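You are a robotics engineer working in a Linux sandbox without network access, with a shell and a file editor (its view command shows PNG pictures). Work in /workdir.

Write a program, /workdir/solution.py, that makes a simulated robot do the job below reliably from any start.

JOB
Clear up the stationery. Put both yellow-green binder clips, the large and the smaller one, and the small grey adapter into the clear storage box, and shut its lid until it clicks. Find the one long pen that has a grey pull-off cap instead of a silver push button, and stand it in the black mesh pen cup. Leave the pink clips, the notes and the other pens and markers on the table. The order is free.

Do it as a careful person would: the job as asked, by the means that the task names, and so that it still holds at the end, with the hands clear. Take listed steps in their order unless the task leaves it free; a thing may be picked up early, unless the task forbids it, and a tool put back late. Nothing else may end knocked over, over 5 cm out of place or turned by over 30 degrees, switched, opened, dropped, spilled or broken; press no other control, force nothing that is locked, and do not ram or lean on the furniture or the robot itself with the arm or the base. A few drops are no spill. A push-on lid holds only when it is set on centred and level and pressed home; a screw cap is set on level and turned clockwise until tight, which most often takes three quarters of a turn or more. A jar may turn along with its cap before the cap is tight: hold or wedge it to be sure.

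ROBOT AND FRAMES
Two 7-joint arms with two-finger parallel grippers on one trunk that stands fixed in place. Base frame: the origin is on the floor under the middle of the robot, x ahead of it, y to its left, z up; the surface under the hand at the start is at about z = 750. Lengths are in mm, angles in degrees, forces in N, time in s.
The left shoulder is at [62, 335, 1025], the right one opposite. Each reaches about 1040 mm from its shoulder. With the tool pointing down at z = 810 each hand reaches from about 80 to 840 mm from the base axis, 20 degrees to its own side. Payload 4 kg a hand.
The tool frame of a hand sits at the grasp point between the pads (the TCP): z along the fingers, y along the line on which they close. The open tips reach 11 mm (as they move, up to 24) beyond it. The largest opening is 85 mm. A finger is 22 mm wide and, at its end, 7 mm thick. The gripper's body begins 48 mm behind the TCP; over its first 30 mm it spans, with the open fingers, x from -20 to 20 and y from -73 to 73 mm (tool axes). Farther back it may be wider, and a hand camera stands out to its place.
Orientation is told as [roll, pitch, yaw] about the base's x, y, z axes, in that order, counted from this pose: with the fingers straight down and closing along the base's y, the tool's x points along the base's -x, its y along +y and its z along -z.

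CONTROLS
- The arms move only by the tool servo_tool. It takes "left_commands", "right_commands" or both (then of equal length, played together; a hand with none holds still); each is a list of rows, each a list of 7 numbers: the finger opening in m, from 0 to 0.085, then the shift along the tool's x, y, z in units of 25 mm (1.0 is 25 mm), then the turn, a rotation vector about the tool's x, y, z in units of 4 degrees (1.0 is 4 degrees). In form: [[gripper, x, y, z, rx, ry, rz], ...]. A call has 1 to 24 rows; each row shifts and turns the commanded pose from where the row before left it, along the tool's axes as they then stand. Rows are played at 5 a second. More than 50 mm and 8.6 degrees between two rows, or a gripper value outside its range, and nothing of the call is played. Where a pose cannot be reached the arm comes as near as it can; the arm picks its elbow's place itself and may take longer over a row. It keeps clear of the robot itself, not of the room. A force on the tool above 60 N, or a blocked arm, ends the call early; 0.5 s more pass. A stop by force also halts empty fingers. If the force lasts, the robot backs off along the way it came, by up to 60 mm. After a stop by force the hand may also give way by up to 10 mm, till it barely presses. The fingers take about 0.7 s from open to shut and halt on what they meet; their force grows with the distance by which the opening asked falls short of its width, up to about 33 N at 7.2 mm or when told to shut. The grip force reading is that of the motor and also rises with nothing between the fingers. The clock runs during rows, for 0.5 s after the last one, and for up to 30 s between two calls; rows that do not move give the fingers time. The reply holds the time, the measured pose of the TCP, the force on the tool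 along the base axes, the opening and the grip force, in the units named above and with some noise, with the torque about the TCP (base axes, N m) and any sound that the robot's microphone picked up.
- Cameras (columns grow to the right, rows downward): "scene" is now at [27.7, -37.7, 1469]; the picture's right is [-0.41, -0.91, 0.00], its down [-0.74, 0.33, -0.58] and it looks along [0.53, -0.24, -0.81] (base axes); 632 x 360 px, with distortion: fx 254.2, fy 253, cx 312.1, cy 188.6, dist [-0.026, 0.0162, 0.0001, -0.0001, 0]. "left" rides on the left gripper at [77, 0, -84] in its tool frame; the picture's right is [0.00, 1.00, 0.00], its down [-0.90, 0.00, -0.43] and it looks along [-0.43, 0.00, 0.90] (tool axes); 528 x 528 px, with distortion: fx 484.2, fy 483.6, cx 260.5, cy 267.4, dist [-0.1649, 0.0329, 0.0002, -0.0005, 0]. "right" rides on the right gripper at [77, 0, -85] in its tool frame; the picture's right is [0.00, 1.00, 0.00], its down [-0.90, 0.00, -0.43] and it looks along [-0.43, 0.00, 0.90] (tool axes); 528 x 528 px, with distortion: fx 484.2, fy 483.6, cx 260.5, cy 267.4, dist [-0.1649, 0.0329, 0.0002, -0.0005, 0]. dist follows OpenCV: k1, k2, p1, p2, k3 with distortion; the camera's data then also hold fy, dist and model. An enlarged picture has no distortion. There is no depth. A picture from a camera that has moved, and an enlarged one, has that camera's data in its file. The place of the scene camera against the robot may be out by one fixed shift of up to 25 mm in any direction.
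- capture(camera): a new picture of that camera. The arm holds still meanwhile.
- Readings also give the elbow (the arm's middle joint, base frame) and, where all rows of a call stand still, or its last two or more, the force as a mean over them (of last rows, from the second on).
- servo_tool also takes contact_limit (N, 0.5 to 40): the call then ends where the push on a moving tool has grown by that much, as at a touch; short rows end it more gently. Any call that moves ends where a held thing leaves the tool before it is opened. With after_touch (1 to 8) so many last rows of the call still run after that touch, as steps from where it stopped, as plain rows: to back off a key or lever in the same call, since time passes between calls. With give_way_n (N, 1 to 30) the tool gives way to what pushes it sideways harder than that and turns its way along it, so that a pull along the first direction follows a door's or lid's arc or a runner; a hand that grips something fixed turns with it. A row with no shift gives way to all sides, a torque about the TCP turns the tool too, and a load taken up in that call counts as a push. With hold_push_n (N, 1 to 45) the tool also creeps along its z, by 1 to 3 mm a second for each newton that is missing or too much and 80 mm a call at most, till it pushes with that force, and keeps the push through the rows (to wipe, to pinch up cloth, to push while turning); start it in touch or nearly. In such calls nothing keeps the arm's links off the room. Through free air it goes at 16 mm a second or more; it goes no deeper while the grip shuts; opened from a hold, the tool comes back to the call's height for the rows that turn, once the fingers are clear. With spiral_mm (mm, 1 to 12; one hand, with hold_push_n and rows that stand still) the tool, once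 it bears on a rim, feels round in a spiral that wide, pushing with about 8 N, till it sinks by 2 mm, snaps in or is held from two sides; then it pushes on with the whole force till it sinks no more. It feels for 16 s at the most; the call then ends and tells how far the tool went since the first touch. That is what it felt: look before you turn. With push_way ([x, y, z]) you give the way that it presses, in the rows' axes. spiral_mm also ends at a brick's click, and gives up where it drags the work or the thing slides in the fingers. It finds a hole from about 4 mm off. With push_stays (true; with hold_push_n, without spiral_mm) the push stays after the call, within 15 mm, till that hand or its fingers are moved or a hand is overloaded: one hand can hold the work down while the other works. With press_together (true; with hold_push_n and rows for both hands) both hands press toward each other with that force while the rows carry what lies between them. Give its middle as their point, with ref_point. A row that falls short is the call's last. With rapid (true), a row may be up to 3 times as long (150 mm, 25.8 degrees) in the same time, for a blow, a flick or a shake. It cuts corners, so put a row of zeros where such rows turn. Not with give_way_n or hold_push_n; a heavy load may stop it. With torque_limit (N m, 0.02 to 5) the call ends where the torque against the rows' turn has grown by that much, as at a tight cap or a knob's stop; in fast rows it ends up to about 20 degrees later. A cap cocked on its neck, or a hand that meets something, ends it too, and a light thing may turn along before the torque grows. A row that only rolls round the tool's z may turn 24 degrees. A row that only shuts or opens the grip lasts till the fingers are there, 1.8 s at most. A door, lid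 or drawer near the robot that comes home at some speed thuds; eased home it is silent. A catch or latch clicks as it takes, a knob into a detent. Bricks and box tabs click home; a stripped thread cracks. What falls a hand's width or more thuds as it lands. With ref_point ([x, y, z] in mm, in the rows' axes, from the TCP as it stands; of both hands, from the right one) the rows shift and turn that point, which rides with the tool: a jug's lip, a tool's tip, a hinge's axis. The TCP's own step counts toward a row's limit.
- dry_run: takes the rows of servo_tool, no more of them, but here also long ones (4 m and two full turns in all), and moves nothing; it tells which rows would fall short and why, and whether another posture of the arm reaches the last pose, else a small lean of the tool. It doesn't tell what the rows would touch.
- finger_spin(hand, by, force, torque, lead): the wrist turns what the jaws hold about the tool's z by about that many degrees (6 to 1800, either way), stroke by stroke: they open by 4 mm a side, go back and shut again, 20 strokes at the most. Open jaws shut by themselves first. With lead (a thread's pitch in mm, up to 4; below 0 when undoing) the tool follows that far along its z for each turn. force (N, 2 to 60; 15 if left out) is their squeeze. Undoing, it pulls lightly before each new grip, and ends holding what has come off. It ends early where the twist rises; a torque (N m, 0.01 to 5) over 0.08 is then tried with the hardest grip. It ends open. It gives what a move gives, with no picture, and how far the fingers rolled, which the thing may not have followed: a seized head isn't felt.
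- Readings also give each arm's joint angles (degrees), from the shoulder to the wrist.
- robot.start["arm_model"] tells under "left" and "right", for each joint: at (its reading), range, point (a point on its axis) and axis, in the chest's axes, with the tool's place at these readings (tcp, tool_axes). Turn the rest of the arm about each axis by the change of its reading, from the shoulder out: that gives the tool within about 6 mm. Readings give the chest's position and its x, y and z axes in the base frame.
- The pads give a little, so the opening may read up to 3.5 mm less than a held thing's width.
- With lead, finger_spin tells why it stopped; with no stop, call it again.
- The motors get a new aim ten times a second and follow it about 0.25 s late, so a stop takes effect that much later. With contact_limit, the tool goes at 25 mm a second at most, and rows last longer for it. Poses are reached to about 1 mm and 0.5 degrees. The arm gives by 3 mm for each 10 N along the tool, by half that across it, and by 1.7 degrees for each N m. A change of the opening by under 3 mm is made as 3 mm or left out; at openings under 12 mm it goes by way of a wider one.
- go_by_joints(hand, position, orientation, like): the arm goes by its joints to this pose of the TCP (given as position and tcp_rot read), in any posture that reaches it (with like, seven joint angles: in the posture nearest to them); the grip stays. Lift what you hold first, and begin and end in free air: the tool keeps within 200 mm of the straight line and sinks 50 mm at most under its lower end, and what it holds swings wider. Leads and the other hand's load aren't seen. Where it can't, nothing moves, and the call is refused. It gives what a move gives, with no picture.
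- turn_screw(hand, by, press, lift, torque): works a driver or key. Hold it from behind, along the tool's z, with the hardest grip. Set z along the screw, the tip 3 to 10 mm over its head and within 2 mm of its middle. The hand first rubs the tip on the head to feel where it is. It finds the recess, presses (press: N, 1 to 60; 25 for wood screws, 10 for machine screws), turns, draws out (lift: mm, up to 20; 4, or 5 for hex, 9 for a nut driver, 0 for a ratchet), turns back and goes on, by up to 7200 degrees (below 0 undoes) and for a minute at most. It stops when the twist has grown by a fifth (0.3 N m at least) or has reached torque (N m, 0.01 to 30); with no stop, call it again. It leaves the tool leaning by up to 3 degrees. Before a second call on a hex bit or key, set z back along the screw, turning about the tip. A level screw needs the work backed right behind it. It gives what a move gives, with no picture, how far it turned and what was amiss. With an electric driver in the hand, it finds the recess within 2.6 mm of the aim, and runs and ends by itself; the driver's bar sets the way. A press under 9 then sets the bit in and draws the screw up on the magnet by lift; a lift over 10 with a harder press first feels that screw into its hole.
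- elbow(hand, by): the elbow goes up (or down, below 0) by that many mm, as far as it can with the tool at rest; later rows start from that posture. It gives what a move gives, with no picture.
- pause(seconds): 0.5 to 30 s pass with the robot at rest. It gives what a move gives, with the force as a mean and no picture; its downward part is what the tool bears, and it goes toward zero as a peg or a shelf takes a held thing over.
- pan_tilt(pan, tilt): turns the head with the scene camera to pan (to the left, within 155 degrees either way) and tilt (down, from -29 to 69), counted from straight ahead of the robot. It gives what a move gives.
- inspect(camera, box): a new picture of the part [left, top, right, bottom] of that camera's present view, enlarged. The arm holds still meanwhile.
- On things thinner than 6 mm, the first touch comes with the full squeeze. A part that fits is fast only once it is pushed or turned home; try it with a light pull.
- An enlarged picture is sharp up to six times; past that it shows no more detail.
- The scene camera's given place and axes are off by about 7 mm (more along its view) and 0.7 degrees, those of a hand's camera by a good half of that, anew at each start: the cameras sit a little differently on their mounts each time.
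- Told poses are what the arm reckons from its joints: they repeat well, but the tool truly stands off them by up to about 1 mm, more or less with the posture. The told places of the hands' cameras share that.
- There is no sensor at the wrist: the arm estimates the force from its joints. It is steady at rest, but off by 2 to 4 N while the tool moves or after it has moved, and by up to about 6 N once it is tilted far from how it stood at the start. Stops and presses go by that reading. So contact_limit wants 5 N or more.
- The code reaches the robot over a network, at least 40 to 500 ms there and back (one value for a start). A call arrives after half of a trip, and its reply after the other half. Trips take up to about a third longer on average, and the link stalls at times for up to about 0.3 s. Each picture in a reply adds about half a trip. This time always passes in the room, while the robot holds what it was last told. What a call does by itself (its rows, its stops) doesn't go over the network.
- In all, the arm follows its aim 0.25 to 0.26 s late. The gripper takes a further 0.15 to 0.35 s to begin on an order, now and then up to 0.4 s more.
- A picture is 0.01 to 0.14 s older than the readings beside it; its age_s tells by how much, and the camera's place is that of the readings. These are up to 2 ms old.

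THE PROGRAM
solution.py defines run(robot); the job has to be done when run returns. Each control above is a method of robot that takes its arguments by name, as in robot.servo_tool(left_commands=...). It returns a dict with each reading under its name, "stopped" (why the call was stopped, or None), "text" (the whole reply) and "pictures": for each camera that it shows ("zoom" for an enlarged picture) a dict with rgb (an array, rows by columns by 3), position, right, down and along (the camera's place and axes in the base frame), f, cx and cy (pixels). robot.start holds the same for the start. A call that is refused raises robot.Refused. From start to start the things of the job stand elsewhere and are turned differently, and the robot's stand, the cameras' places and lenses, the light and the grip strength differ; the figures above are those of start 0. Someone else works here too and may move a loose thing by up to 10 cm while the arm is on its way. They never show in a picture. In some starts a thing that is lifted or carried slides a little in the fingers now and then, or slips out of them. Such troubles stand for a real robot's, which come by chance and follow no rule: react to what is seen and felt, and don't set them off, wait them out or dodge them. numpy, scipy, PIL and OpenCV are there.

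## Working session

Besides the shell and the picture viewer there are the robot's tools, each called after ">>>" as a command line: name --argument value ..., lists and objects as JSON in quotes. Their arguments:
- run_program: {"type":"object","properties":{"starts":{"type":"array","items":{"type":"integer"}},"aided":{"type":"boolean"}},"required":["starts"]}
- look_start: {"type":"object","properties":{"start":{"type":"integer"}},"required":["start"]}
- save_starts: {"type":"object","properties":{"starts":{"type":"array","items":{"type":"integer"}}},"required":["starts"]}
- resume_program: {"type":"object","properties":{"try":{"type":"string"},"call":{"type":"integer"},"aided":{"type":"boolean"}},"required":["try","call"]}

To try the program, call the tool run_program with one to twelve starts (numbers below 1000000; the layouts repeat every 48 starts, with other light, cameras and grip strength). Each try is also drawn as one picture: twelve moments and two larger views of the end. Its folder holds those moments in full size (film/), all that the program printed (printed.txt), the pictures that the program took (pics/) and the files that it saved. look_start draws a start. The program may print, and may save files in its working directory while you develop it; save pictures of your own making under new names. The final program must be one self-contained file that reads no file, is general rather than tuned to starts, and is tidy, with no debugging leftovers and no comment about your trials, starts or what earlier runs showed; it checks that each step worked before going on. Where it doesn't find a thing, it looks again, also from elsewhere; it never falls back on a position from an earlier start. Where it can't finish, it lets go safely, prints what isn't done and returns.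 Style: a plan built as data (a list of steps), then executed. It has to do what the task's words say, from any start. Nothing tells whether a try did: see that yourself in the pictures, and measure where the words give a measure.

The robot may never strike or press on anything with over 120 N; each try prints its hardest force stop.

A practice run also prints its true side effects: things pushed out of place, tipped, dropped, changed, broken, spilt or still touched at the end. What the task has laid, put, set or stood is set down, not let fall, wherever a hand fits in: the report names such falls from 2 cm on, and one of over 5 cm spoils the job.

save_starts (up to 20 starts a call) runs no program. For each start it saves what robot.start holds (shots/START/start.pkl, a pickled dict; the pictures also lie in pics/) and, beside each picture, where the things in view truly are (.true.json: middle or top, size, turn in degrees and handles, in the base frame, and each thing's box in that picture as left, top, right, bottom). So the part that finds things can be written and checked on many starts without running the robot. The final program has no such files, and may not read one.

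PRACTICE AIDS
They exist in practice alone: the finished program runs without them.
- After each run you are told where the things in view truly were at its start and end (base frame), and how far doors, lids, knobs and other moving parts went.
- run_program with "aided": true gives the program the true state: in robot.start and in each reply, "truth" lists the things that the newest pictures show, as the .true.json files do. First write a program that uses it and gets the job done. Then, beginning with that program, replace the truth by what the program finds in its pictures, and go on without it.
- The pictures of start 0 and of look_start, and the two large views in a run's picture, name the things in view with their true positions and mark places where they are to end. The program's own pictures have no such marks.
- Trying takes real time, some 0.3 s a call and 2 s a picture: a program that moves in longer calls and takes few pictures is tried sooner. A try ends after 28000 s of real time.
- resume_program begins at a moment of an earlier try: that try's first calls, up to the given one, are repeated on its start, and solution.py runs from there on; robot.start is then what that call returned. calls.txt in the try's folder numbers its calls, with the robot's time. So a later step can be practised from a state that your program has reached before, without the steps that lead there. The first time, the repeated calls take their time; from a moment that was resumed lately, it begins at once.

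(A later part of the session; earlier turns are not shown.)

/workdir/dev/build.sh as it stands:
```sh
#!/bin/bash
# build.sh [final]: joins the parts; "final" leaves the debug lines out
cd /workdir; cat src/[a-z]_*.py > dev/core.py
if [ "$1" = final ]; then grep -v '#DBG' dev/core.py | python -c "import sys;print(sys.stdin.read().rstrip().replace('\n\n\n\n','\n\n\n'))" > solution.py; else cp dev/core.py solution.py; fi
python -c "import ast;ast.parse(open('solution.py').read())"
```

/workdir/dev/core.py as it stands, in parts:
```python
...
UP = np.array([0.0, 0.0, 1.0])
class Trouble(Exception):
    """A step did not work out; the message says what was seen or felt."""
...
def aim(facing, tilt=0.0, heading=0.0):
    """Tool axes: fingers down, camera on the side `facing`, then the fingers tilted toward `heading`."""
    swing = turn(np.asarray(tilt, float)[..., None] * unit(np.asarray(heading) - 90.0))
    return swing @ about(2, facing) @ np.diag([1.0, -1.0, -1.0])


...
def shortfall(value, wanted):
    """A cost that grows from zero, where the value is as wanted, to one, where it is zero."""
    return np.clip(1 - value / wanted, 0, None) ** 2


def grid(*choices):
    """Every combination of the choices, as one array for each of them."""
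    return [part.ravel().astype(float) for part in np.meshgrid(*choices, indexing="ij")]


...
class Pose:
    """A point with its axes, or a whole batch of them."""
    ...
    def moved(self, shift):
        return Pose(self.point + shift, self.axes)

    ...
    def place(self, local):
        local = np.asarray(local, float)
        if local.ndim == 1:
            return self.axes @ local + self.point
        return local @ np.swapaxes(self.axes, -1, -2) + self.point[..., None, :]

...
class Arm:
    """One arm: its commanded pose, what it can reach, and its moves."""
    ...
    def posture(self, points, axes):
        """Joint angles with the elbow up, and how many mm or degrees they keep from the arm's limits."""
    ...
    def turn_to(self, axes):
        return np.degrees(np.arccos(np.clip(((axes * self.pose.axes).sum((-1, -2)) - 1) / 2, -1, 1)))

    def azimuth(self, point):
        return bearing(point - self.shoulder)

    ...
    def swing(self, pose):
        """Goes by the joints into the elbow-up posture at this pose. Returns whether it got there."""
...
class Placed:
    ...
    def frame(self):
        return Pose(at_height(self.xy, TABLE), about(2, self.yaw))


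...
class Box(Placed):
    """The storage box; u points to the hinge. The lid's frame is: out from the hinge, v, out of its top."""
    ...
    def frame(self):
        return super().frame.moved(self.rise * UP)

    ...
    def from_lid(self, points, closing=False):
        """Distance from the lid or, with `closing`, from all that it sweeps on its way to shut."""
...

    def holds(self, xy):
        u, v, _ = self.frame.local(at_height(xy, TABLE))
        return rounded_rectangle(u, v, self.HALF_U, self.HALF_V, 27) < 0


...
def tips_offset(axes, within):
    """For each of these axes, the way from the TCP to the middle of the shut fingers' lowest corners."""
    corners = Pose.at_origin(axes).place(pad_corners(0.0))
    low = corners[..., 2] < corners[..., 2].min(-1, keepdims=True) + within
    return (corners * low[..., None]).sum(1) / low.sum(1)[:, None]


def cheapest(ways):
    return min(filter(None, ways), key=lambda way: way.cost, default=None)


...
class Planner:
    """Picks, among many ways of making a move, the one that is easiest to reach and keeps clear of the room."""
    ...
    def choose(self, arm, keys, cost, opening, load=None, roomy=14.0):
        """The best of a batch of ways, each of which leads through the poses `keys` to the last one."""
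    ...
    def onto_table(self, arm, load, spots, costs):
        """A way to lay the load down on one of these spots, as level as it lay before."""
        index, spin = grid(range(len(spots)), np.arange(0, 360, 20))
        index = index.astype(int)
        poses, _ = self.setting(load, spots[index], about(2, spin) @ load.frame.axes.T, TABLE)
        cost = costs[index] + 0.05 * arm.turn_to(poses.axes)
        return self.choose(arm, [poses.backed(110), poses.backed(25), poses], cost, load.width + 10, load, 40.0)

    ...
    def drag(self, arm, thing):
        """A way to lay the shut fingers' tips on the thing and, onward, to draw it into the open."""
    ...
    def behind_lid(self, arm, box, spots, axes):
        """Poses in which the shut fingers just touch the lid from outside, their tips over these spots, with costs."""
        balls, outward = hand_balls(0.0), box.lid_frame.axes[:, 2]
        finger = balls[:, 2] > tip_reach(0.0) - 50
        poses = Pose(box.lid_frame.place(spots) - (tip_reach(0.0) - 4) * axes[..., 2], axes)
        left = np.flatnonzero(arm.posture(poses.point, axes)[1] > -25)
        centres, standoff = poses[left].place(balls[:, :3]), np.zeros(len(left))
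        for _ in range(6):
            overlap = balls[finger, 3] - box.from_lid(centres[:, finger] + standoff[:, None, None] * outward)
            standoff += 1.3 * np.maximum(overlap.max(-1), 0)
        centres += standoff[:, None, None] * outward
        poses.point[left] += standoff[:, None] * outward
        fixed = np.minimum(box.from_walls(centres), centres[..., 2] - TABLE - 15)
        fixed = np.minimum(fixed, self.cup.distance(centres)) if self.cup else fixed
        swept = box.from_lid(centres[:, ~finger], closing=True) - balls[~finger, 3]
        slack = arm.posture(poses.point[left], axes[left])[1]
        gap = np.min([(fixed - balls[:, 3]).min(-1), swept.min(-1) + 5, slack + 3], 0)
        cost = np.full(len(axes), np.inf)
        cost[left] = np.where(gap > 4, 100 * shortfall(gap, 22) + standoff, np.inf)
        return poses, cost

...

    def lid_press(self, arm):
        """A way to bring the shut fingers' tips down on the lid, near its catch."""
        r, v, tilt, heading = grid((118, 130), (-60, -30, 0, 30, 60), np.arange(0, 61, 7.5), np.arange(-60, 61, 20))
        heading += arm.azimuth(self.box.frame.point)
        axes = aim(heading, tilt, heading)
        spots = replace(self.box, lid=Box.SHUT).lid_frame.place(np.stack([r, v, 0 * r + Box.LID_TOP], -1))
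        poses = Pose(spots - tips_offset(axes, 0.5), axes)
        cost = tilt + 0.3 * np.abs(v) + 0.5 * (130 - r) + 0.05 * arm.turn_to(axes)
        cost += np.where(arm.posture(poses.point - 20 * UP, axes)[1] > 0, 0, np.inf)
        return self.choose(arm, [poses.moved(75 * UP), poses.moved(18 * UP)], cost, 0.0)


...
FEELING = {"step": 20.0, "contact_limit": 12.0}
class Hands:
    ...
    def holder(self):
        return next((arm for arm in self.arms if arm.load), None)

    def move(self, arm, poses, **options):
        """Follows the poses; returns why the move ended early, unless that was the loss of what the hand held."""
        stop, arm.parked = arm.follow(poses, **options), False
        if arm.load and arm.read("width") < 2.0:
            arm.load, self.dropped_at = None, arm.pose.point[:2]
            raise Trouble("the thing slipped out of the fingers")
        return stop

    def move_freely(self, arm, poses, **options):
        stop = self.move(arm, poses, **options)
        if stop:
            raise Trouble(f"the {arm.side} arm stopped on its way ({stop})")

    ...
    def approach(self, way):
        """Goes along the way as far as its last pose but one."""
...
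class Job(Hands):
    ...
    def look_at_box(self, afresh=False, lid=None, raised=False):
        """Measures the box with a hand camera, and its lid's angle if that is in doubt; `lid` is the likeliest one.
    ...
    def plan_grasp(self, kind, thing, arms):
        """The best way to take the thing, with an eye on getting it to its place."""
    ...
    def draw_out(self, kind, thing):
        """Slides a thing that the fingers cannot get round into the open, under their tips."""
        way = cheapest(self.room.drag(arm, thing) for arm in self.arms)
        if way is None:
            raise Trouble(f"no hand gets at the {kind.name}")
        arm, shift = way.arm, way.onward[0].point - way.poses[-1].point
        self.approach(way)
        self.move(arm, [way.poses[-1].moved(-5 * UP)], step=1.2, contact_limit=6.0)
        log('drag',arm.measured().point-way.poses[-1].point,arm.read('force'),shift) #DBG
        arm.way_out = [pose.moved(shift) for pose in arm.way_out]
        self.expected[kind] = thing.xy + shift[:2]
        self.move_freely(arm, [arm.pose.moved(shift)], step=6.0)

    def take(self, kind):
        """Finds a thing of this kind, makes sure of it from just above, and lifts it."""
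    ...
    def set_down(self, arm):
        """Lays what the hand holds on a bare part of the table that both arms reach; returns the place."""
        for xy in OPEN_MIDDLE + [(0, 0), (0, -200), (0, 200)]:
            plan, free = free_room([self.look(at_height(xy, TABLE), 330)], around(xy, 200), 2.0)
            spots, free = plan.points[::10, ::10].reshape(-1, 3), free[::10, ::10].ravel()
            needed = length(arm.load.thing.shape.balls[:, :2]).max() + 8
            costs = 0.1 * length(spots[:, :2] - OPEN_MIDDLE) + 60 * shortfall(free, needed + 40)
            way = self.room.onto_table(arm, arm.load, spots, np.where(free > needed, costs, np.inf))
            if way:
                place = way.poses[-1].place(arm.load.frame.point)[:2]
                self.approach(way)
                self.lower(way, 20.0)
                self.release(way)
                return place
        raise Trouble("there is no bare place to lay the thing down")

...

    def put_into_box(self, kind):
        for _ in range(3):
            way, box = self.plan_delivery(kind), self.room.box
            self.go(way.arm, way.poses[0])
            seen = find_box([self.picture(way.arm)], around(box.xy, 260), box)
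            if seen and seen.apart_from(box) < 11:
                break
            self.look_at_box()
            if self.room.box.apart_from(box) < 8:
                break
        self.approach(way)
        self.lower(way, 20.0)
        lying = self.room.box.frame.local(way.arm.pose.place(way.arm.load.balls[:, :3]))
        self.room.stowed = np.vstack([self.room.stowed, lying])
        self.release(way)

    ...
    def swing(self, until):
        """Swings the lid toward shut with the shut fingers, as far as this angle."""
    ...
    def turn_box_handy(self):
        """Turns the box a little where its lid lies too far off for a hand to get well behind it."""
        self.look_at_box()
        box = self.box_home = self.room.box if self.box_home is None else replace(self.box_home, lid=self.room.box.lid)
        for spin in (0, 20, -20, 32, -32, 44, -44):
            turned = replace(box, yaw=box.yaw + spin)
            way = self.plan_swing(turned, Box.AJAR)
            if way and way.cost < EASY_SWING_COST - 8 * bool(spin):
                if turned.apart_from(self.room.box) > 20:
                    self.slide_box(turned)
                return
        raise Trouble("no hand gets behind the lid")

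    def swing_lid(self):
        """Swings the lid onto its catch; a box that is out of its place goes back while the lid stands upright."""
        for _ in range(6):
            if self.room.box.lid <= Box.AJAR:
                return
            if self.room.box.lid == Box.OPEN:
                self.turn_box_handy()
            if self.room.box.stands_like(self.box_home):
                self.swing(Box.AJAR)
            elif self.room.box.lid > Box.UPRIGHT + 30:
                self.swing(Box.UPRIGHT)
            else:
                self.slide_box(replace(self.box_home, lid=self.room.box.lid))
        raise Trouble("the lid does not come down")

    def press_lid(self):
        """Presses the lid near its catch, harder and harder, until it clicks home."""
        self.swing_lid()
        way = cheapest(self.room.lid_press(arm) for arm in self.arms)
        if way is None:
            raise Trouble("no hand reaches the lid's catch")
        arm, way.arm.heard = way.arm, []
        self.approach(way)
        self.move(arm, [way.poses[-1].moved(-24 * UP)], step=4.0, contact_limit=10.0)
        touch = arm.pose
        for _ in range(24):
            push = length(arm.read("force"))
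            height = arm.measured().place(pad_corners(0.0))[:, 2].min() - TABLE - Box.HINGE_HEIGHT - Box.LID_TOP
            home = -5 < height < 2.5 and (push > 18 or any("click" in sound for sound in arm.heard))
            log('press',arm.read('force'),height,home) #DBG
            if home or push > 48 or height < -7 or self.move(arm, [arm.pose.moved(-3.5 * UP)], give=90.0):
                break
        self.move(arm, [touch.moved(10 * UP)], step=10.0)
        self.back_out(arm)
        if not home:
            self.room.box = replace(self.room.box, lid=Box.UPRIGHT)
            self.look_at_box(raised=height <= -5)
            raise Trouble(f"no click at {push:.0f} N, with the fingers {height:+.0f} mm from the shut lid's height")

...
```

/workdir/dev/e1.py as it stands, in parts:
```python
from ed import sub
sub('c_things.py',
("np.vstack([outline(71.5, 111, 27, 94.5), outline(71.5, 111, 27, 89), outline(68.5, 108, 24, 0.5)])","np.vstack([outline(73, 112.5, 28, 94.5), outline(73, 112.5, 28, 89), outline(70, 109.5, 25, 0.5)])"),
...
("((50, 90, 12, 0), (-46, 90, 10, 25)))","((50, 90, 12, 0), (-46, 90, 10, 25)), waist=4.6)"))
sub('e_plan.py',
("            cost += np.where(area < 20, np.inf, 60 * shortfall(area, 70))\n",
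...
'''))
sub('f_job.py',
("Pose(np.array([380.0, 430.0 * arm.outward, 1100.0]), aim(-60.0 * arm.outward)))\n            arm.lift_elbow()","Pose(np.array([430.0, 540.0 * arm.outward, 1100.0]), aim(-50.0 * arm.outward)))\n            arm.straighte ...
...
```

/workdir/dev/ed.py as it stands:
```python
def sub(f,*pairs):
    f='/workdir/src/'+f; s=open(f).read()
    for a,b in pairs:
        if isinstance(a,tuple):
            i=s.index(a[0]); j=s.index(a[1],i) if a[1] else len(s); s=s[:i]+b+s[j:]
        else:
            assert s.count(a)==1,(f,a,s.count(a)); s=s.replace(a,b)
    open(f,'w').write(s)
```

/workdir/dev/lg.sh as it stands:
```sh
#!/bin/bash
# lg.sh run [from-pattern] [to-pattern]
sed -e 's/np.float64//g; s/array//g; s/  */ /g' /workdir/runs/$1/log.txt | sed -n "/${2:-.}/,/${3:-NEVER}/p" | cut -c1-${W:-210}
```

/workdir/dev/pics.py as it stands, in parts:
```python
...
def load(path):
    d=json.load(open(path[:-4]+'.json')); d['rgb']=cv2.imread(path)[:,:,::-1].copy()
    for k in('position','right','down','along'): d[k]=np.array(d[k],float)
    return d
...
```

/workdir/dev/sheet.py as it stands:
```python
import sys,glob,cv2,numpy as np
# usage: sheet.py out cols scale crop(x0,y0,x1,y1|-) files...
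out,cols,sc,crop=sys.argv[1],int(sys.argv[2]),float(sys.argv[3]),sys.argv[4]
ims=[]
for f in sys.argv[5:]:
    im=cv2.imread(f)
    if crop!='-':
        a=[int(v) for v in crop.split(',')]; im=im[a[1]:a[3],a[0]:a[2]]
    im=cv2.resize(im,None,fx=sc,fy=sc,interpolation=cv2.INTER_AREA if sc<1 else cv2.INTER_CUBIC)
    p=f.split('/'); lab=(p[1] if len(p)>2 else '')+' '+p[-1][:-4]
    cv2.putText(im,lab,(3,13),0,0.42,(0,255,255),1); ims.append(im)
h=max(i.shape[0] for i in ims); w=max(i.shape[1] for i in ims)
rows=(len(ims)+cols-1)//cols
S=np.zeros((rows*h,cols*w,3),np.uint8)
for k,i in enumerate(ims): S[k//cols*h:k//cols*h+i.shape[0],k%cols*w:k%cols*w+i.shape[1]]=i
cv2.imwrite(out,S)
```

```bash
cd /workdir/dev; python3 - <<'E'
from ed import sub
sub('c_things.py',
("""    def holds(self, xy):""","""    def from_open_lid(self, spots):
        \"\"\"How far these spots of the table lie from what the lid covers when it is wide open.\"\"\"
        return replace(self, lid=self.OPEN).from_lid(spots + (self.HINGE_HEIGHT - 2) * UP)

    def holds(self, xy):"""))
sub('e_plan.py',
("""    def lid_press(self, arm):""","""    def lid_push(self, arm):
        \"\"\"A way to bring the shut fingers before the upright lid and, onward, to tip it open.\"\"\"
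        u, v, tilt, heading = grid((-15, 10), (-60, -30, 0, 30, 60), np.arange(0, 61, 10), np.arange(-60, 61, 20))
        heading += arm.azimuth(self.box.frame.point)
        axes = aim(heading, tilt, heading)
        starts, ends = (Pose(self.box.frame.place(np.stack(tips, -1)) - tips_offset(axes, 0.5), axes)
                        for tips in ((u, v, 0 * v + 205), (0 * u + 160, v, 0 * v + 170)))
        cost = tilt + 0.3 * np.abs(v) + 0.05 * arm.turn_to(axes)
        cost += np.where(arm.posture(ends.point, axes)[1] > 0, 0, np.inf)
        way = self.choose(arm, [starts.moved(65 * UP), starts], cost, 0.0)
        return replace(way, onward=[ends[way.index]]) if way else None

    def lid_press(self, arm):"""))
sub('f_job.py',
("""        \"\"\"Slides a thing that the fingers cannot get round into the open, under their tips.\"\"\"
        way = cheapest(self.room.drag(arm, thing) for arm in self.arms)
""","""        \"\"\"Slides a thing that the fingers cannot get round into the open, or else raises the lid that covers it.\"\"\"
        way = cheapest(self.room.drag(arm, thing) for arm in self.arms)
        if way is None and self.room.box.lid == Box.OPEN and self.room.box.from_open_lid(thing.frame.point) < 50:
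            return self.swing(Box.UPRIGHT)
"""),
("""        for _ in range(6):
            way = self.plan_grasp(kind, thing, self.arms)
            if drawn < 2 and""","""        for _ in range(7):
            way = self.plan_grasp(kind, thing, self.arms)
            if drawn < 3 and"""),
("""            way = self.room.onto_table(""","""            costs += 300 * shortfall(self.room.box.from_open_lid(spots), 90)
            way = self.room.onto_table("""),
("""    def put_into_box(self, kind):
        for _ in range(3):
""","""    def tip_lid_open(self):
        way = cheapest(self.room.lid_push(arm) for arm in self.arms)
        if way is None:
            raise Trouble("no hand gets before the lid")
        self.approach(way)
        self.move_freely(way.arm, way.poses[-1:], **FEELING)
        self.move(way.arm, way.onward, step=5.0, contact_limit=12.0)
        way.arm.way_out = []
        self.look_at_box(lid=Box.OPEN)
        if self.room.box.lid < Box.UPRIGHT + 40:
            raise Trouble("the lid does not fall open")

    def put_into_box(self, kind):
        \"\"\"Sets a thing on the box's floor; a lid that had to be raised to get at it is opened again first.\"\"\"
        if not self.holder():
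            self.take(kind)
        if self.room.box.lid < Box.UPRIGHT + 40:
            self.expected[kind] = self.set_down(self.holder())
            self.tip_lid_open()
        for _ in range(3):
"""),
("""        self.look_at_box()
        box = self.box_home = self.room.box if self.box_home is None else replace(self.box_home, lid=self.room.box.lid)
        for spin in (0, 20, -20, 32, -32, 44, -44):
            turned = replace(box, yaw=box.yaw + spin)
""","""        for spin in (0, 20, -20, 32, -32, 44, -44):
            turned = replace(self.box_home, yaw=self.box_home.yaw + spin, lid=Box.OPEN)
"""),
("""goes back while the lid stands upright.\"\"\"
""","""goes back while the lid stands upright.\"\"\"
        self.look_at_box()
        self.box_home = self.box_home or self.room.box
"""),
("""        self.swing_lid()
        way = cheapest(self.room.lid_press""","""        if self.room.box.lid > Box.AJAR:
            self.swing_lid()
        way = cheapest(self.room.lid_press"""),
)
E
./build.sh; cat > t22.py <<'E'
import core,pickle,sys,time,types
from core import *
core.log=lambda *a:None
st=pickle.load(open('../shots/0/start.pkl','rb'))
robot=types.SimpleNamespace(start=st); arms=[Arm(robot,s) for s in('left','right')]
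rng=np.random.default_rng(1)
c=lambda w:'%4.0f'%w.cost if w else '  --'
bad=0
for n in range(150):
    b=Box(np.array([rng.uniform(575,890),rng.uniform(-295,-45)]),rng.uniform(-180,180),82.) if n else Box(np.array([759.,-101]),-161.,82.)
    ws=[Planner(b).lid_push(a) for a in arms]
    if n<3 or not cheapest(ws) or cheapest(ws).cost>50: print(np.round(b.xy),round(b.yaw),'lid middle',np.round(b.frame.place([145,0,0])[:2]),[c(w) for w in ws])
print(b.from_open_lid(b.frame.place(np.array([[145,0,0],[217,0,0],[260,0,0],[145,150,0],[0,0,0]]))), b.from_open_lid(b.frame.place([145,0,0])))
E
python3 t22.py
```

```text
[ 759. -101.] -161 lid middle [ 622. -148.] ['  47', '  27']
[736. -57.] -128 lid middle [ 647. -171.] ['  37', '  27']
[ 874. -217.] -28 lid middle [1002. -284.] ['  --', '  59']
[ 836. -193.] 18 lid middle [ 974. -148.] ['  86', '  58']
[ 878. -114.] 15 lid middle [1018.  -77.] ['  --', '  --']
[846. -76.] -10 lid middle [ 989. -101.] ['  --', '  67']
[ 879. -257.] -6 lid middle [1023. -274.] ['  --', '  68']
[ 857. -189.] 32 lid middle [ 980. -112.] ['  77', '  59']
[835. -74.] 58 lid middle [913.  49.] ['  56', '  57']
[ 846. -112.] 37 lid middle [963. -25.] ['  67', '  67']
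[ 819. -163.] 40 lid middle [930. -69.] ['  57', '  57']
[876. -96.] 62 lid middle [944.  32.] ['  58', '  66']
[ 873. -133.] 31 lid middle [998. -59.] ['  77', '  68']
[-2.93366865 -0.42090488 41.46902988 37.         70.38664514] -2.9336686464043744
```

>>> run_program --starts '[40,88,136,44]' --aided true

```text
start 40: the program ran to its end; ended at 706 s after 385 calls; force stops 0; side effects: none; picture: runs/025_start40/film.png
truly, at the start (base frame, mm): large binder clip middle [669.0, 87.0, 754.0], turned 140.0 degrees; storage box middle [759.0, -101.0, 798.0], turned -161.0 degrees; medium binder clip middle [534.0, 132.0, 753.0], turned -22.0 degrees; adapter middle [585.0, -101.0, 756.0], turned -88.0 degrees; storage box lid middle [622.0, -148.0, 827.0], turned to 182.3 degrees (shut 0.0, open 182.0); capped pen middle [520.0, -185.0, 755.0], turned 0.0 degrees; pen cup middle [482.0, 474.0, 799.0], turned -140.0 degrees; medium green clip jaw middle [535.0, 131.0, 756.0], turned to -0.0 degrees (shut 0.0, open 36.0); upper medium green clip handle middle [555.0, 123.0, 754.0], turned to -0.0 degrees (shut 0.0, open 163.0); lower medium green clip handle middle [555.0, 123.0, 751.0], turned to -0.0 degrees (shut 0.0, open 163.0); upper large green clip handle middle [646.0, 106.0, 754.0], turned to -0.0 degrees (shut 0.0, open 162.0)
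truly, at the end (base frame, mm): storage box middle [764.0, -99.0, 798.0], turned -159.0 degrees; adapter middle [461.0, -19.0, 756.0], turned -140.0 degrees; storage box lid middle [766.0, -98.0, 855.0], turned to -0.0 degrees (shut 0.0, open 182.0); capped pen middle [487.0, 471.0, 819.0], turned -97.0 degrees; pen cup middle [482.0, 474.0, 799.0], turned -140.0 degrees; pen cap middle [486.0, 469.0, 875.0], turned -97.0 degrees
truly, parts that move: storage box lid turns from 0 (shut) to 182 (open) degrees: 182.3 at the start, -0 to 182.3 on the way, -0 at the end; medium green clip jaw turns from 0 (shut) to 36 (open) degrees: -0 at the start, -0 to -0 on the way, -0 at the end; upper medium green clip handle turns from 0 (shut) to 163 (open) degrees: -0 at the start, -0 to -0 on the way, -0 at the end; lower medium green clip handle turns from 0 (shut) to 163 (open) degrees: -0 at the start, -0 to -0 on the way, -0 at the end; upper large green clip handle turns from 0 (shut) to 162 (open) degrees: -0 at the start, -0 to -0 on the way, -0 at the end; large green clip jaw turns from 0 (shut) to 36 (open) degrees: -0 at the start, -0 to -0 on the way, -0 at the end; lower large green clip handle turns from 0 (shut) to 162 (open) degrees: -0 at the start, -0 to -0 on the way, -0 at the end; black pen button slides from 0 (shut) to 7 (open) mm: -0 at the start, -0 to -0 on the way, -0 at the end
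put the adapter into the box: the lid does not fall open
put the adapter into the box: the lid does not fall open
put the adapter into the box: the lid does not fall open
put the adapter into the box: the lid does not fall open
put the adapter into the box: the lid does not fall open
put the adapter into the box: the lid does not fall open
press the lid shut: no click at 4 N, with the fingers -8 mm from the shut lid's height
Not done: put the adapter into the box

start 88: the program ran to its end; ended at 679 s after 353 calls; force stops 0; side effects: none; picture: runs/025_start88/film.png
truly, at the start (base frame, mm): large binder clip middle [669.0, 87.0, 754.0], turned 140.0 degrees; storage box middle [759.0, -101.0, 798.0], turned -161.0 degrees; medium binder clip middle [534.0, 132.0, 753.0], turned -22.0 degrees; adapter middle [585.0, -101.0, 756.0], turned -88.0 degrees; storage box lid middle [622.0, -148.0, 827.0], turned to 182.3 degrees (shut 0.0, open 182.0); capped pen middle [520.0, -185.0, 755.0], turned 0.0 degrees; pen cup middle [482.0, 474.0, 799.0], turned -140.0 degrees; pen cap middle [521.0, -129.0, 755.0], turned 0.0 degrees
truly, at the end (base frame, mm): storage box middle [764.0, -97.0, 798.0], turned -160.0 degrees; adapter middle [463.0, 3.0, 756.0], turned -140.0 degrees; storage box lid middle [766.0, -97.0, 855.0], turned to -0.0 degrees (shut 0.0, open 182.0); capped pen middle [484.0, 474.0, 819.0], turned -97.0 degrees; pen cup middle [482.0, 474.0, 799.0], turned -140.0 degrees; pen cap middle [484.0, 472.0, 875.0], turned -97.0 degrees
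truly, parts that move: storage box lid turns from 0 (shut) to 182 (open) degrees: 182.3 at the start, -0 to 182.3 on the way, -0 at the end; large green clip jaw turns from 0 (shut) to 36 (open) degrees: -0 at the start, -0 to -0 on the way, -0 at the end; upper large green clip handle turns from 0 (shut) to 162 (open) degrees: -0 at the start, -0 to -0 on the way, -0 at the end; lower large green clip handle turns from 0 (shut) to 162 (open) degrees: -0 at the start, -0 to -0 on the way, -0 at the end; medium green clip jaw turns from 0 (shut) to 36 (open) degrees: -0 at the start, -0 to -0 on the way, -0 at the end; upper medium green clip handle turns from 0 (shut) to 163 (open) degrees: -0 at the start, -0 to -0 on the way, -0 at the end; lower medium green clip handle turns from 0 (shut) to 163 (open) degrees: -0 at the start, -0 to -0 on the way, -0 at the end; small pink clip jaw turns from 0 (shut) to 36 (open) degrees: -0 at the start, -0 to -0 on the way, -0 at the end
put the adapter into the box: the lid does not fall open
put the adapter into the box: the lid does not fall open
put the adapter into the box: the lid does not fall open
put the adapter into the box: the lid does not fall open
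put the adapter into the box: the lid does not fall open
put the adapter into the box: the lid does not fall open
press the lid shut: no click at 2 N, with the fingers -10 mm from the shut lid's height
Not done: put the adapter into the box

start 136: the program ran to its end; ended at 544 s after 309 calls; force stops 0; side effects: storage box was pushed out of place; picture: runs/025_start136/film.png
truly, at the start (base frame, mm): large binder clip middle [669.0, 87.0, 754.0], turned 140.0 degrees; storage box middle [759.0, -101.0, 798.0], turned -161.0 degrees; medium binder clip middle [534.0, 132.0, 753.0], turned -22.0 degrees; adapter middle [585.0, -101.0, 756.0], turned -88.0 degrees; storage box lid middle [622.0, -148.0, 827.0], turned to 182.3 degrees (shut 0.0, open 182.0); capped pen middle [520.0, -185.0, 755.0], turned 0.0 degrees; pen cup middle [482.0, 474.0, 799.0], turned -140.0 degrees; pen cap middle [521.0, -129.0, 755.0], turned 0.0 degrees
truly, at the end (base frame, mm): large binder clip middle [609.0, -136.0, 757.0], turned 111.0 degrees; storage box middle [660.0, -133.0, 798.0], turned -162.0 degrees; medium binder clip middle [623.0, -192.0, 756.0], turned -72.0 degrees; adapter middle [615.0, -89.0, 759.0], turned 54.0 degrees; storage box lid middle [662.0, -132.0, 855.0], turned to -0.0 degrees (shut 0.0, open 182.0); capped pen middle [484.0, 473.0, 830.0], turned 148.0 degrees; pen cup middle [482.0, 474.0, 799.0], turned -140.0 degrees; pen cap middle [483.0, 474.0, 774.0], turned 148.0 degrees
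truly, parts that move: storage box lid turns from 0 (shut) to 182 (open) degrees: 182.3 at the start, -0 to 182.3 on the way, -0 at the end; large green clip jaw turns from 0 (shut) to 36 (open) degrees: -0 at the start, -0 to -0 on the way, -0 at the end; upper large green clip handle turns from 0 (shut) to 162 (open) degrees: -0 at the start, -0 to -0 on the way, -0 at the end; lower large green clip handle turns from 0 (shut) to 162 (open) degrees: -0 at the start, -0 to -0 on the way, -0 at the end; upper medium green clip handle turns from 0 (shut) to 163 (open) degrees: -0 at the start, -0 to -0 on the way, -0 at the end; lower medium green clip handle turns from 0 (shut) to 163 (open) degrees: -0 at the start, -0 to -0 on the way, -0 at the end; black pen button slides from 0 (shut) to 7 (open) mm: -0 at the start, -0 to -0 on the way, -0 at the end; medium green clip jaw turns from 0 (shut) to 36 (open) degrees: -0 at the start, -0 to -0 on the way, -0 at the end
put the adapter into the box: the lid does not fall open
put the adapter into the box: the lid does not fall open
put the adapter into the box: the hand met something 9 mm above its goal
put the adapter into the box: the hand met something 9 mm above its goal
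put the adapter into the box: the hand met something 9 mm above its goal
put the adapter into the box: the hand met something 9 mm above its goal
press the lid shut: no click at 2 N, with the fingers -7 mm from the shut lid's height
Not done: put the adapter into the box

start 44: the program ran to its end; ended at 267 s after 153 calls; force stops 0; side effects: none; picture: runs/025_start44/film.png
truly, at the start (base frame, mm): large binder clip middle [464.0, 163.0, 754.0], turned 93.0 degrees; storage box middle [642.0, -240.0, 798.0], turned 25.0 degrees; adapter middle [351.0, -110.0, 756.0], turned 96.0 degrees; storage box lid middle [774.0, -179.0, 827.0], turned to 182.3 degrees (shut 0.0, open 182.0); capped pen middle [470.0, -235.0, 755.0], turned 0.0 degrees; pen cup middle [449.0, 378.0, 799.0], turned 129.0 degrees; large green clip jaw middle [464.0, 165.0, 758.0], turned to -0.0 degrees (shut 0.0, open 36.0); upper large green clip handle middle [463.0, 193.0, 754.0], turned to -0.0 degrees (shut 0.0, open 162.0); lower large green clip handle middle [463.0, 193.0, 752.0], turned to -0.0 degrees (shut 0.0, open 162.0); black pen button middle [622.0, 78.0, 756.0], slid to -0.0 (shut 0.0, open 7.0); memo note middle [657.0, 93.0, 750.0], its own corners [[638.0, 43.0, 750.0], [708.0, 74.0, 750.0], [677.0, 143.0, 750.0], [607.0, 113.0, 750.0]], 100% lying open; memo note middle [646.0, 195.0, 750.0], its own corners [[678.0, 152.0, 750.0], [690.0, 227.0, 750.0], [614.0, 239.0, 750.0], [603.0, 164.0, 750.0]], 100% lying open; gel pen middle [688.0, 108.0, 755.0], turned 113.0 degrees; medium pink clip jaw middle [704.0, 135.0, 756.0], turned to -0.0 degrees (shut 0.0, open 36.0); small pink clip jaw middle [654.0, 246.0, 755.0], turned to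 -0.0 degrees (shut 0.0, open 36.0); medium binder clip middle [703.0, 134.0, 753.0], turned 58.0 degrees
truly, at the end (base frame, mm): storage box middle [642.0, -242.0, 798.0], turned 24.0 degrees; adapter middle [613.0, -282.0, 759.0], turned 26.0 degrees; storage box lid middle [640.0, -243.0, 855.0], turned to -0.0 degrees (shut 0.0, open 182.0); capped pen middle [450.0, 379.0, 819.0], turned -8.0 degrees; pen cup middle [449.0, 378.0, 799.0], turned 129.0 degrees; pen cap middle [451.0, 379.0, 875.0], turned -8.0 degrees; phone middle [640.0, -432.0, 754.0], turned 84.0 degrees
truly, parts that move: storage box lid turns from 0 (shut) to 182 (open) degrees: 182.3 at the start, -0 to 182.3 on the way, -0 at the end; large green clip jaw turns from 0 (shut) to 36 (open) degrees: -0 at the start, -0 to -0 on the way, -0 at the end; upper large green clip handle turns from 0 (shut) to 162 (open) degrees: -0 at the start, -0 to -0 on the way, -0 at the end; lower large green clip handle turns from 0 (shut) to 162 (open) degrees: -0 at the start, -0 to -0 on the way, -0 at the end; black pen button slides from 0 (shut) to 7 (open) mm: -0 at the start, -0 to -0 on the way, -0 at the end; medium pink clip jaw turns from 0 (shut) to 36 (open) degrees: -0 at the start, -0 to -0 on the way, -0 at the end; small pink clip jaw turns from 0 (shut) to 36 (open) degrees: -0 at the start, -0 to -0 on the way, -0 at the end; black pen refill slides from 0 (shut) to 7 (open) mm: -0 at the start, -0 to -0 on the way, -0 at the end
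Done.
```

```bash
cd /workdir; W=170 dev/lg.sh 025_start40 "STEP put the adapter" "STEP swing" | grep -v "^lid swing\|TRUTH [lm]\|^box Box\|straighten\|  now\|^ now\|^see" | head -42; echo ....; W=170 dev/lg.sh 025_start136 "STEP put the adapter" "STEP stand" | grep -v "^lid swing\|TRUTH [lm]\|^box Box\|straighten\|  now\|^ now" | head -90
```

```text
== STEP put the adapter into the box 119.1
camera left [-2.27 4.17 3.01] 0.7
camera left [-3.68 4.82 3.1 ] 0.52
camera left [-3.79 3.54 3.01] 0.56
camera left [-3.25 3.91 2.87] 0.56
camera left [-2.3 3.73 3.2 ] 0.57
camera left [-4.43 2.6 3.7 ] 0.45
camera left [ 3.35 -1.86 -2.08] 0.53
camera left [-2.83 4.01 3.06] 0.59
camera left [-2.82 3.89 3.4 ] 0.59
camera left [-2.99 4.16 3.25] 0.59
approach right [ 595.93 -262.17 790.37] [40. 62. 40.] cost 23.09 open 0.0 t 139.9
swung [-2.8, -5.2, 2.0]
 TRUTH storage box lid [ 690. -126. 918. 83.6 0. ]
box merit 1.56 share 0.52 [ 749.56 -102.92] -159.81 0.0 -10.73 next 1.37
lid angle 82 merit 0.65 expected 82
approach right [ 585.6 -104.2 775.69] [90. 0. 0.] cost 123.38 open 34.0 t 220.0
corrected [-0.9 1.2] 0.0
lowered None [ 0.2 0.7 -0.59] [-2.4, -0.1, 0.9] w 33.5
grip 18.0 of 18 42.1 [-2.5, 0.1, 0.8]
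 TRUTH adapter [ 462. -53. 962. -146. 12.] in tool [ 2.57 0.4 19.47] model [ 0. 0. 20.69]
approach right [460. 0. 778.19] [40. 0. 0.] cost 5.12 open 29.0 t 242.8
lowered None [0.2 1. 0.31] [-0.9, -1.1, 2.0] w 18.0
approach right [ 741.77 -105.09 981.54] [38.62 20. 38.62] cost 21.0 open 0.0 t 257.0
STOP right stopped in row 12 (right hand): the force on the tool changed by as much as was asked; the [62.02 21.56 25.46] [-1.8, -1.2, 0.3] 0.0
 TRUTH storage box [ 762. -100. 798. -160. 0.]
 TRUTH adapter [ 461. 1. 756. -140. 0.]
 TRUTH storage box lid [ 625. -150. 827. 182.3 0. ]
box merit 2.25 share 0.88 [ 761.58 -100.97] -159.77 0.0 -9.14 next 1.81
TROUBLE put the adapter into the box the lid does not fall open
approach right [458.49 -0.75 775.69] [40.6 0. 0. ] cost 120.6 open 34.0 t 274.3
corrected [0.53 0.38] 0.58
lowered None [-0.51 -0.43 0.01] [-1.0, 0.0, 0.3] w 33.5
grip 18.0 of 18 41.5 [-1.4, 0.2, 1.5]
 TRUTH adapter [ 462. -53. 962. -145. 12.] in tool [ 3.31 0.19 19.58] model [-0. 0. 20.69]
approach right [460. -20. 778.19] [40. 0. 0.] cost 4.01 open 29.0 t 294.2
lowered None [-0.3 -0.4 -0.69] [-0.8, 0.0, 1.7] w 18.0
approach right [ 753.8 -103.16 981.54] [38.47 20. 38.47] cost 21.0 open 0.0 t 308.4
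 TRUTH adapter [ 462. -19. 756. -140. 0.]
box merit 2.25 share 0.85 [ 760.94 -101.04] -159.73 0.0 -7.73 next 0.0
TROUBLE put the adapter into the box the lid does not fall open
approach right [459.73 -20.88 775.69] [41.99 0. 0. ] cost 120.63 open 34.0 t 330.4
....
== STEP put the adapter into the box 111.7
see adapter []
see adapter []
see adapter []
see adapter [(([ 587.54, -104.76]), 270, 12, 0.44)]
see adapter [(([ 586.54, -104.56]), 90, 12, 0.46)]
approach right [ 597.01 -262.87 790.38] [40. 62. 40.] cost 23.09 open 0.0 t 128.8
swung [-1.5, -2.0, 0.6]
 TRUTH storage box lid [ 689. -125. 918. 83.4 0. ]
box merit 1.53 share 0.53 [ 751.54 -103.93] -160.61 0.0 -9.72 next 1.37
lid angle 82 merit 0.66 expected 82
see adapter [(([ 586.14, -104.96]), 90, 12, 0.77)]
approach right [ 586.14 -104.96 775.69] [90. 0. 0.] cost 123.37 open 34.0 t 165.4
see adapter [(([ 585.84, -102.56]), 90, 12, 0.82)]
corrected [-0.3 2.4] 0.0
lowered None [-0.34 -0.04 0.31] [0.6, -1.1, 1.6] w 34.0
grip 18.4 of 18 28.9 [0.9, -1.8, 1.6]
 TRUTH adapter [ 462. -54. 962. -146. 12.] in tool [ 2.77 0.45 20.31] model [ 0. 0. 20.69]
approach right [460. 0. 778.19] [40. 0. 0.] cost 5.12 open 29.4 t 186.3
lowered None [-0.3 -0.4 0.01] [0.7, -3.2, 0.8] w 18.0
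approach right [ 743.71 -105.98 981.54] [38.44 20. 38.44] cost 21.0 open 0.0 t 201.3
 TRUTH storage box [ 648. -129. 831. -163. 72.]
 TRUTH adapter [ 462. 1. 756. -140. 0.]
 TRUTH storage box lid [ 515. -169. 765. 107.7 0. ]
box merit 1.27 share 0.49 [ 666.25 -122.02] -163.3 0.0 -7.16 next 1.03
box merit 1.33 share 0.66 [ 654.96 -110.56] -165.2 0.0 -20.2 next 0.0
TROUBLE put the adapter into the box the lid does not fall open
see adapter [(([460.08, -1.45]), 40, 12, 0.92)]
approach right [460.08 -1.45 775.69] [39.81 0. 0. ] cost 120.6 open 34.0 t 228.9
see adapter [(([460.17, -0.48]), 40, 12, 0.93)]
corrected [0.09 0.97] -0.0
lowered None [-0.57 0.28 -0.49] [-0.6, -2.2, 1.5] w 33.7
grip 18.0 of 18 29.0 [-0.2, -2.1, 1.4]
 TRUTH adapter [ 461. -53. 962. -145. 12.] in tool [ 2.62 -0.26 19.05] model [ 0. 0. 20.69]
approach right [ 480. -140. 778.19] [60. 0. 0.] cost 310.45 open 29.0 t 247.4
STOP right stopped in row 6 (right hand): the force on the tool changed by as much as was asked; the [0.6 0. 7.21] [0.5, -2.4, 1.4] 18.0
lowered stopped in row 6 (right hand): the force on the tool changed by as much as was asked; the commanded pose now lies on the row's line, as far along as the tool got 
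approach right [ 645.29 -113.11 979.24] [60.62 0. 0. ] cost 8.75 open 0.0 t 260.7
 TRUTH storage box [ 655. -129. 833. -163. 67.]
 TRUTH adapter [ 485. -140. 769. -120. 4.]
 TRUTH storage box lid [ 519. -171. 766. 117.2 0. ]
box merit 1.60 share 0.72 [ 664.62 -133.59] -162.71 0.0 -23.99 next 0.84
TROUBLE put the adapter into the box the lid does not fall open
see adapter [(([ 483.82, -145.38]), 60, 12, 0.83)]
approach right [ 483.82 -145.38 775.69] [60.26 0. 0. ] cost 121.87 open 34.0 t 280.6
see adapter [(([ 481.15, -148.98]), 60, 12, 0.69), (([ 482.92, -182.28]), 270, 18, 0.11)]
corrected [-2.67 -3.59] -0.51
STOP right stopped in row 6 (right hand): the force on the tool changed by as much as was asked; the [0.95 0.98 9.01] [-0.7, -2.1, 4.3] 33.7
lowered stopped in row 6 (right hand): the force on the tool changed by as much as was asked; the commanded pose now lies on the row's line, as far along as the tool got 
TROUBLE put the adapter into the box the hand met something 9 mm above its goal
see adapter [(([ 483.69, -144.87]), 60, 12, 0.8)]
approach right [ 483.69 -144.87 775.69] [60.26 0. 0. ] cost 121.91 open 34.0 t 298.6
see adapter [(([ 481.42, -148.71]), 61, 12, 0.56), (([ 481.89, -183.27]), 270, 18, 0.09)]
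corrected [-2.27 -3.84] 0.69
STOP right stopped in row 5 (right hand): the force on the tool changed by as much as was asked; the [-0.12 0.01 8.91] [-0.9, -1.9, 2.6] 34.4
lowered stopped in row 5 (right hand): the force on the tool changed by as much as was asked; the commanded pose now lies on the row's line, as far along as the tool got 
TROUBLE put the adapter into the box the hand met something 9 mm above its goal
see adapter [(([ 483.24, -144.75]), 59, 12, 0.8)]
approach right [ 483.24 -144.75 775.69] [59.04 0. 0. ] cost 121.84 open 34.0 t 316.5
see adapter [(([ 480.54, -148.35]), 59, 12, 0.6), (([ 483.24, -181.35]), 270, 18, 0.04)]
corrected [-2.7 -3.6] 0.0
STOP right stopped in row 5 (right hand): the force on the tool changed by as much as was asked; the [0.86 0.15 8.71] [-0.5, -1.7, 2.5] 34.0
lowered stopped in row 5 (right hand): the force on the tool changed by as much as was asked; the commanded pose now lies on the row's line, as far along as the tool got 
TROUBLE put the adapter into the box the hand met something 9 mm above its goal
see adapter [(([ 483.44, -145.45]), 59, 12, 0.78)]
approach right [ 483.44 -145.45 775.69] [59.04 0. 0. ] cost 121.84 open 34.0 t 334.0
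see adapter [(([ 480.53, -149.16]), 60, 12, 0.63), (([ 481.34, -183.85]), 270, 18, 0.03)]
corrected [-2.91 -3.7 ] 0.71
STOP right stopped in row 5 (right hand): the force on the tool changed by as much as was asked; the [0.67 0.86 8.61] [1.1, -1.4, 2.3] 34.4
lowered stopped in row 5 (right hand): the force on the tool changed by as much as was asked; the commanded pose now lies on the row's line, as far along as the tool got 
TROUBLE put the adapter into the box the hand met something 9 mm above its goal
== STEP lay down what the hand holds 347.1
== STEP swing the lid over 347.1
 TRUTH storage box [ 656. -132. 833. -164. 68.]
box merit 1.69 share 0.75 [ 664.84 -133.05] -163.48 0.0 -29.14 next 0.96
box merit 1.23 share 0.63 [ 659.13 -127.71] -164.15 0.0 5.22 next 0.0
== STEP press the lid shut 355.6
approach right [ 722.73 -109.2 902.96] [19.04 7.5 19.04] cost 9.36 open 0.0 t 355.6
STOP right stopped in row 16 (right hand): the force on the tool changed by as much as was asked; the [ 0.67 -1. 30.44] [0.5, -0.2, 0.9] 0.0
press [0.5, -0.2, 0.9] 24.42 False
press [0.5, -0.2, 1.1] 20.82 False
press [1.2, 0.0, 3.0] 18.01 False
press [0.9, 0.2, 1.3] 14.29 False
press [1.2, 0.0, 2.3] 12.18 False
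press [0.2, -0.7, 1.3] 7.49 False
press [0.0, -1.9, 1.1] 3.69 False
press [0.1, -0.7, 1.1] -0.51 False
press [1.0, -1.3, 0.4] -4.01 False
press [1.0, -1.1, 1.3] -7.41 False
 TRUTH storage box [ 690. -121. 798. -163. 0.]
```

```bash
cd /workdir; ls runs/025_start40/pics/*.png | sed 's/.*\///' | tr '\n' ' ' | cut -c1-900; echo; ls runs/025_start136/pics/*.png | sed 's/.*\///' | tr '\n' ' '| cut -c1-700; grep -n "see adapter" runs/025_start40/log.txt | head -24 | cut -c1-120
```

```text
000_left.png 000_right.png 000_scene.png 008_scene.png 009_zoom.png 010_zoom.png 011_zoom.png 012_zoom.png 013_zoom.png 017_right.png 021_right.png 025_right.png 031_right.png 041_right.png 054_right.png 058_right.png 064_right.png 074_right.png 087_right.png 091_zoom.png 092_zoom.png 093_zoom.png 094_zoom.png 095_zoom.png 099_right.png 102_right.png 108_left.png 112_left.png 115_left.png 118_left.png 122_left.png 125_left.png 128_left.png 132_left.png 135_left.png 138_left.png 156_right.png 159_right.png 165_right.png 174_right.png 190_right.png 194_right.png 199_right.png 208_right.png 226_right.png 229_right.png 235_right.png 243_right.png 261_right.png 264_right.png 269_right.png 278_right.png 295_right.png 298_right.png 304_right.png 312_right.png 329_right.png 332_right.png 338_right.png 346_right.png 363_right.png 366_right.png 375_right.png 378_right.png 393_right.png 405_left.pn

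000_left.png 000_right.png 000_scene.png 007_scene.png 008_zoom.png 009_zoom.png 010_zoom.png 011_zoom.png 012_zoom.png 016_right.png 020_right.png 024_right.png 030_right.png 040_right.png 053_right.png 057_right.png 063_right.png 073_right.png 086_right.png 090_zoom.png 091_zoom.png 092_zoom.png 093_zoom.png 094_zoom.png 098_right.png 101_right.png 104_right.png 119_right.png 123_right.png 129_right.png 138_right.png 157_right.png 160_right.png 163_right.png 169_right.png 178_right.png 196_right.png 199_right.png 205_right.png 212_right.png 218_right.png 225_right.png 231_right.png 238_right.png 244_right.png 251_right.png 254_right.png 272_right.png 275_right.png 289_right.png 306_left.pn
49:see adapter []
50:see adapter []
51:see adapter []
52:see adapter []
54:see adapter []
56:see adapter []
58:see adapter []
60:see adapter []
62:see adapter []
64:see adapter []
66:see adapter []
68:see adapter []
70:see adapter [(array([ 585.8, -109.4]), 90, 12, 0.26)]
72:see adapter [(array([ 586. , -107.7]), 270, 12, 0.27)]
81:see adapter [(array([ 585.6, -104.2]), 90, 12, 0.76)]
83:see adapter [(array([ 584.7, -103. ]), 90, 12, 0.78)]
98:see adapter [(array([458.49,  -0.75]), 41, 12, 0.9)]
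100:see adapter [(array([459.01,  -0.37]), 41, 12, 0.94), (array([475.42, 112.09]), 10, 18, 0.04)]
112:see adapter [(array([459.73, -20.88]), 42, 12, 0.91)]
114:see adapter [(array([460.23, -20.46]), 40, 12, 0.95)]
126:see adapter [(array([459.93, -20.14]), 38, 12, 0.91)]
128:see adapter [(array([460.15, -19.96]), 39, 12, 0.94)]
140:see adapter [(array([460.48, -19.21]), 39, 12, 0.92)]
142:see adapter [(array([460.79, -19.27]), 40, 12, 0.92)]
```

```bash
cd /workdir; A=runs/025_start40/pics; B=runs/025_start136/pics; python3 dev/sheet.py viz/s.png 4 0.7 - $A/099_right.png $A/102_right.png $A/135_left.png $A/156_right.png $A/190_right.png $B/101_right.png $B/119_right.png $B/157_right.png
```

```text
(no output)
```

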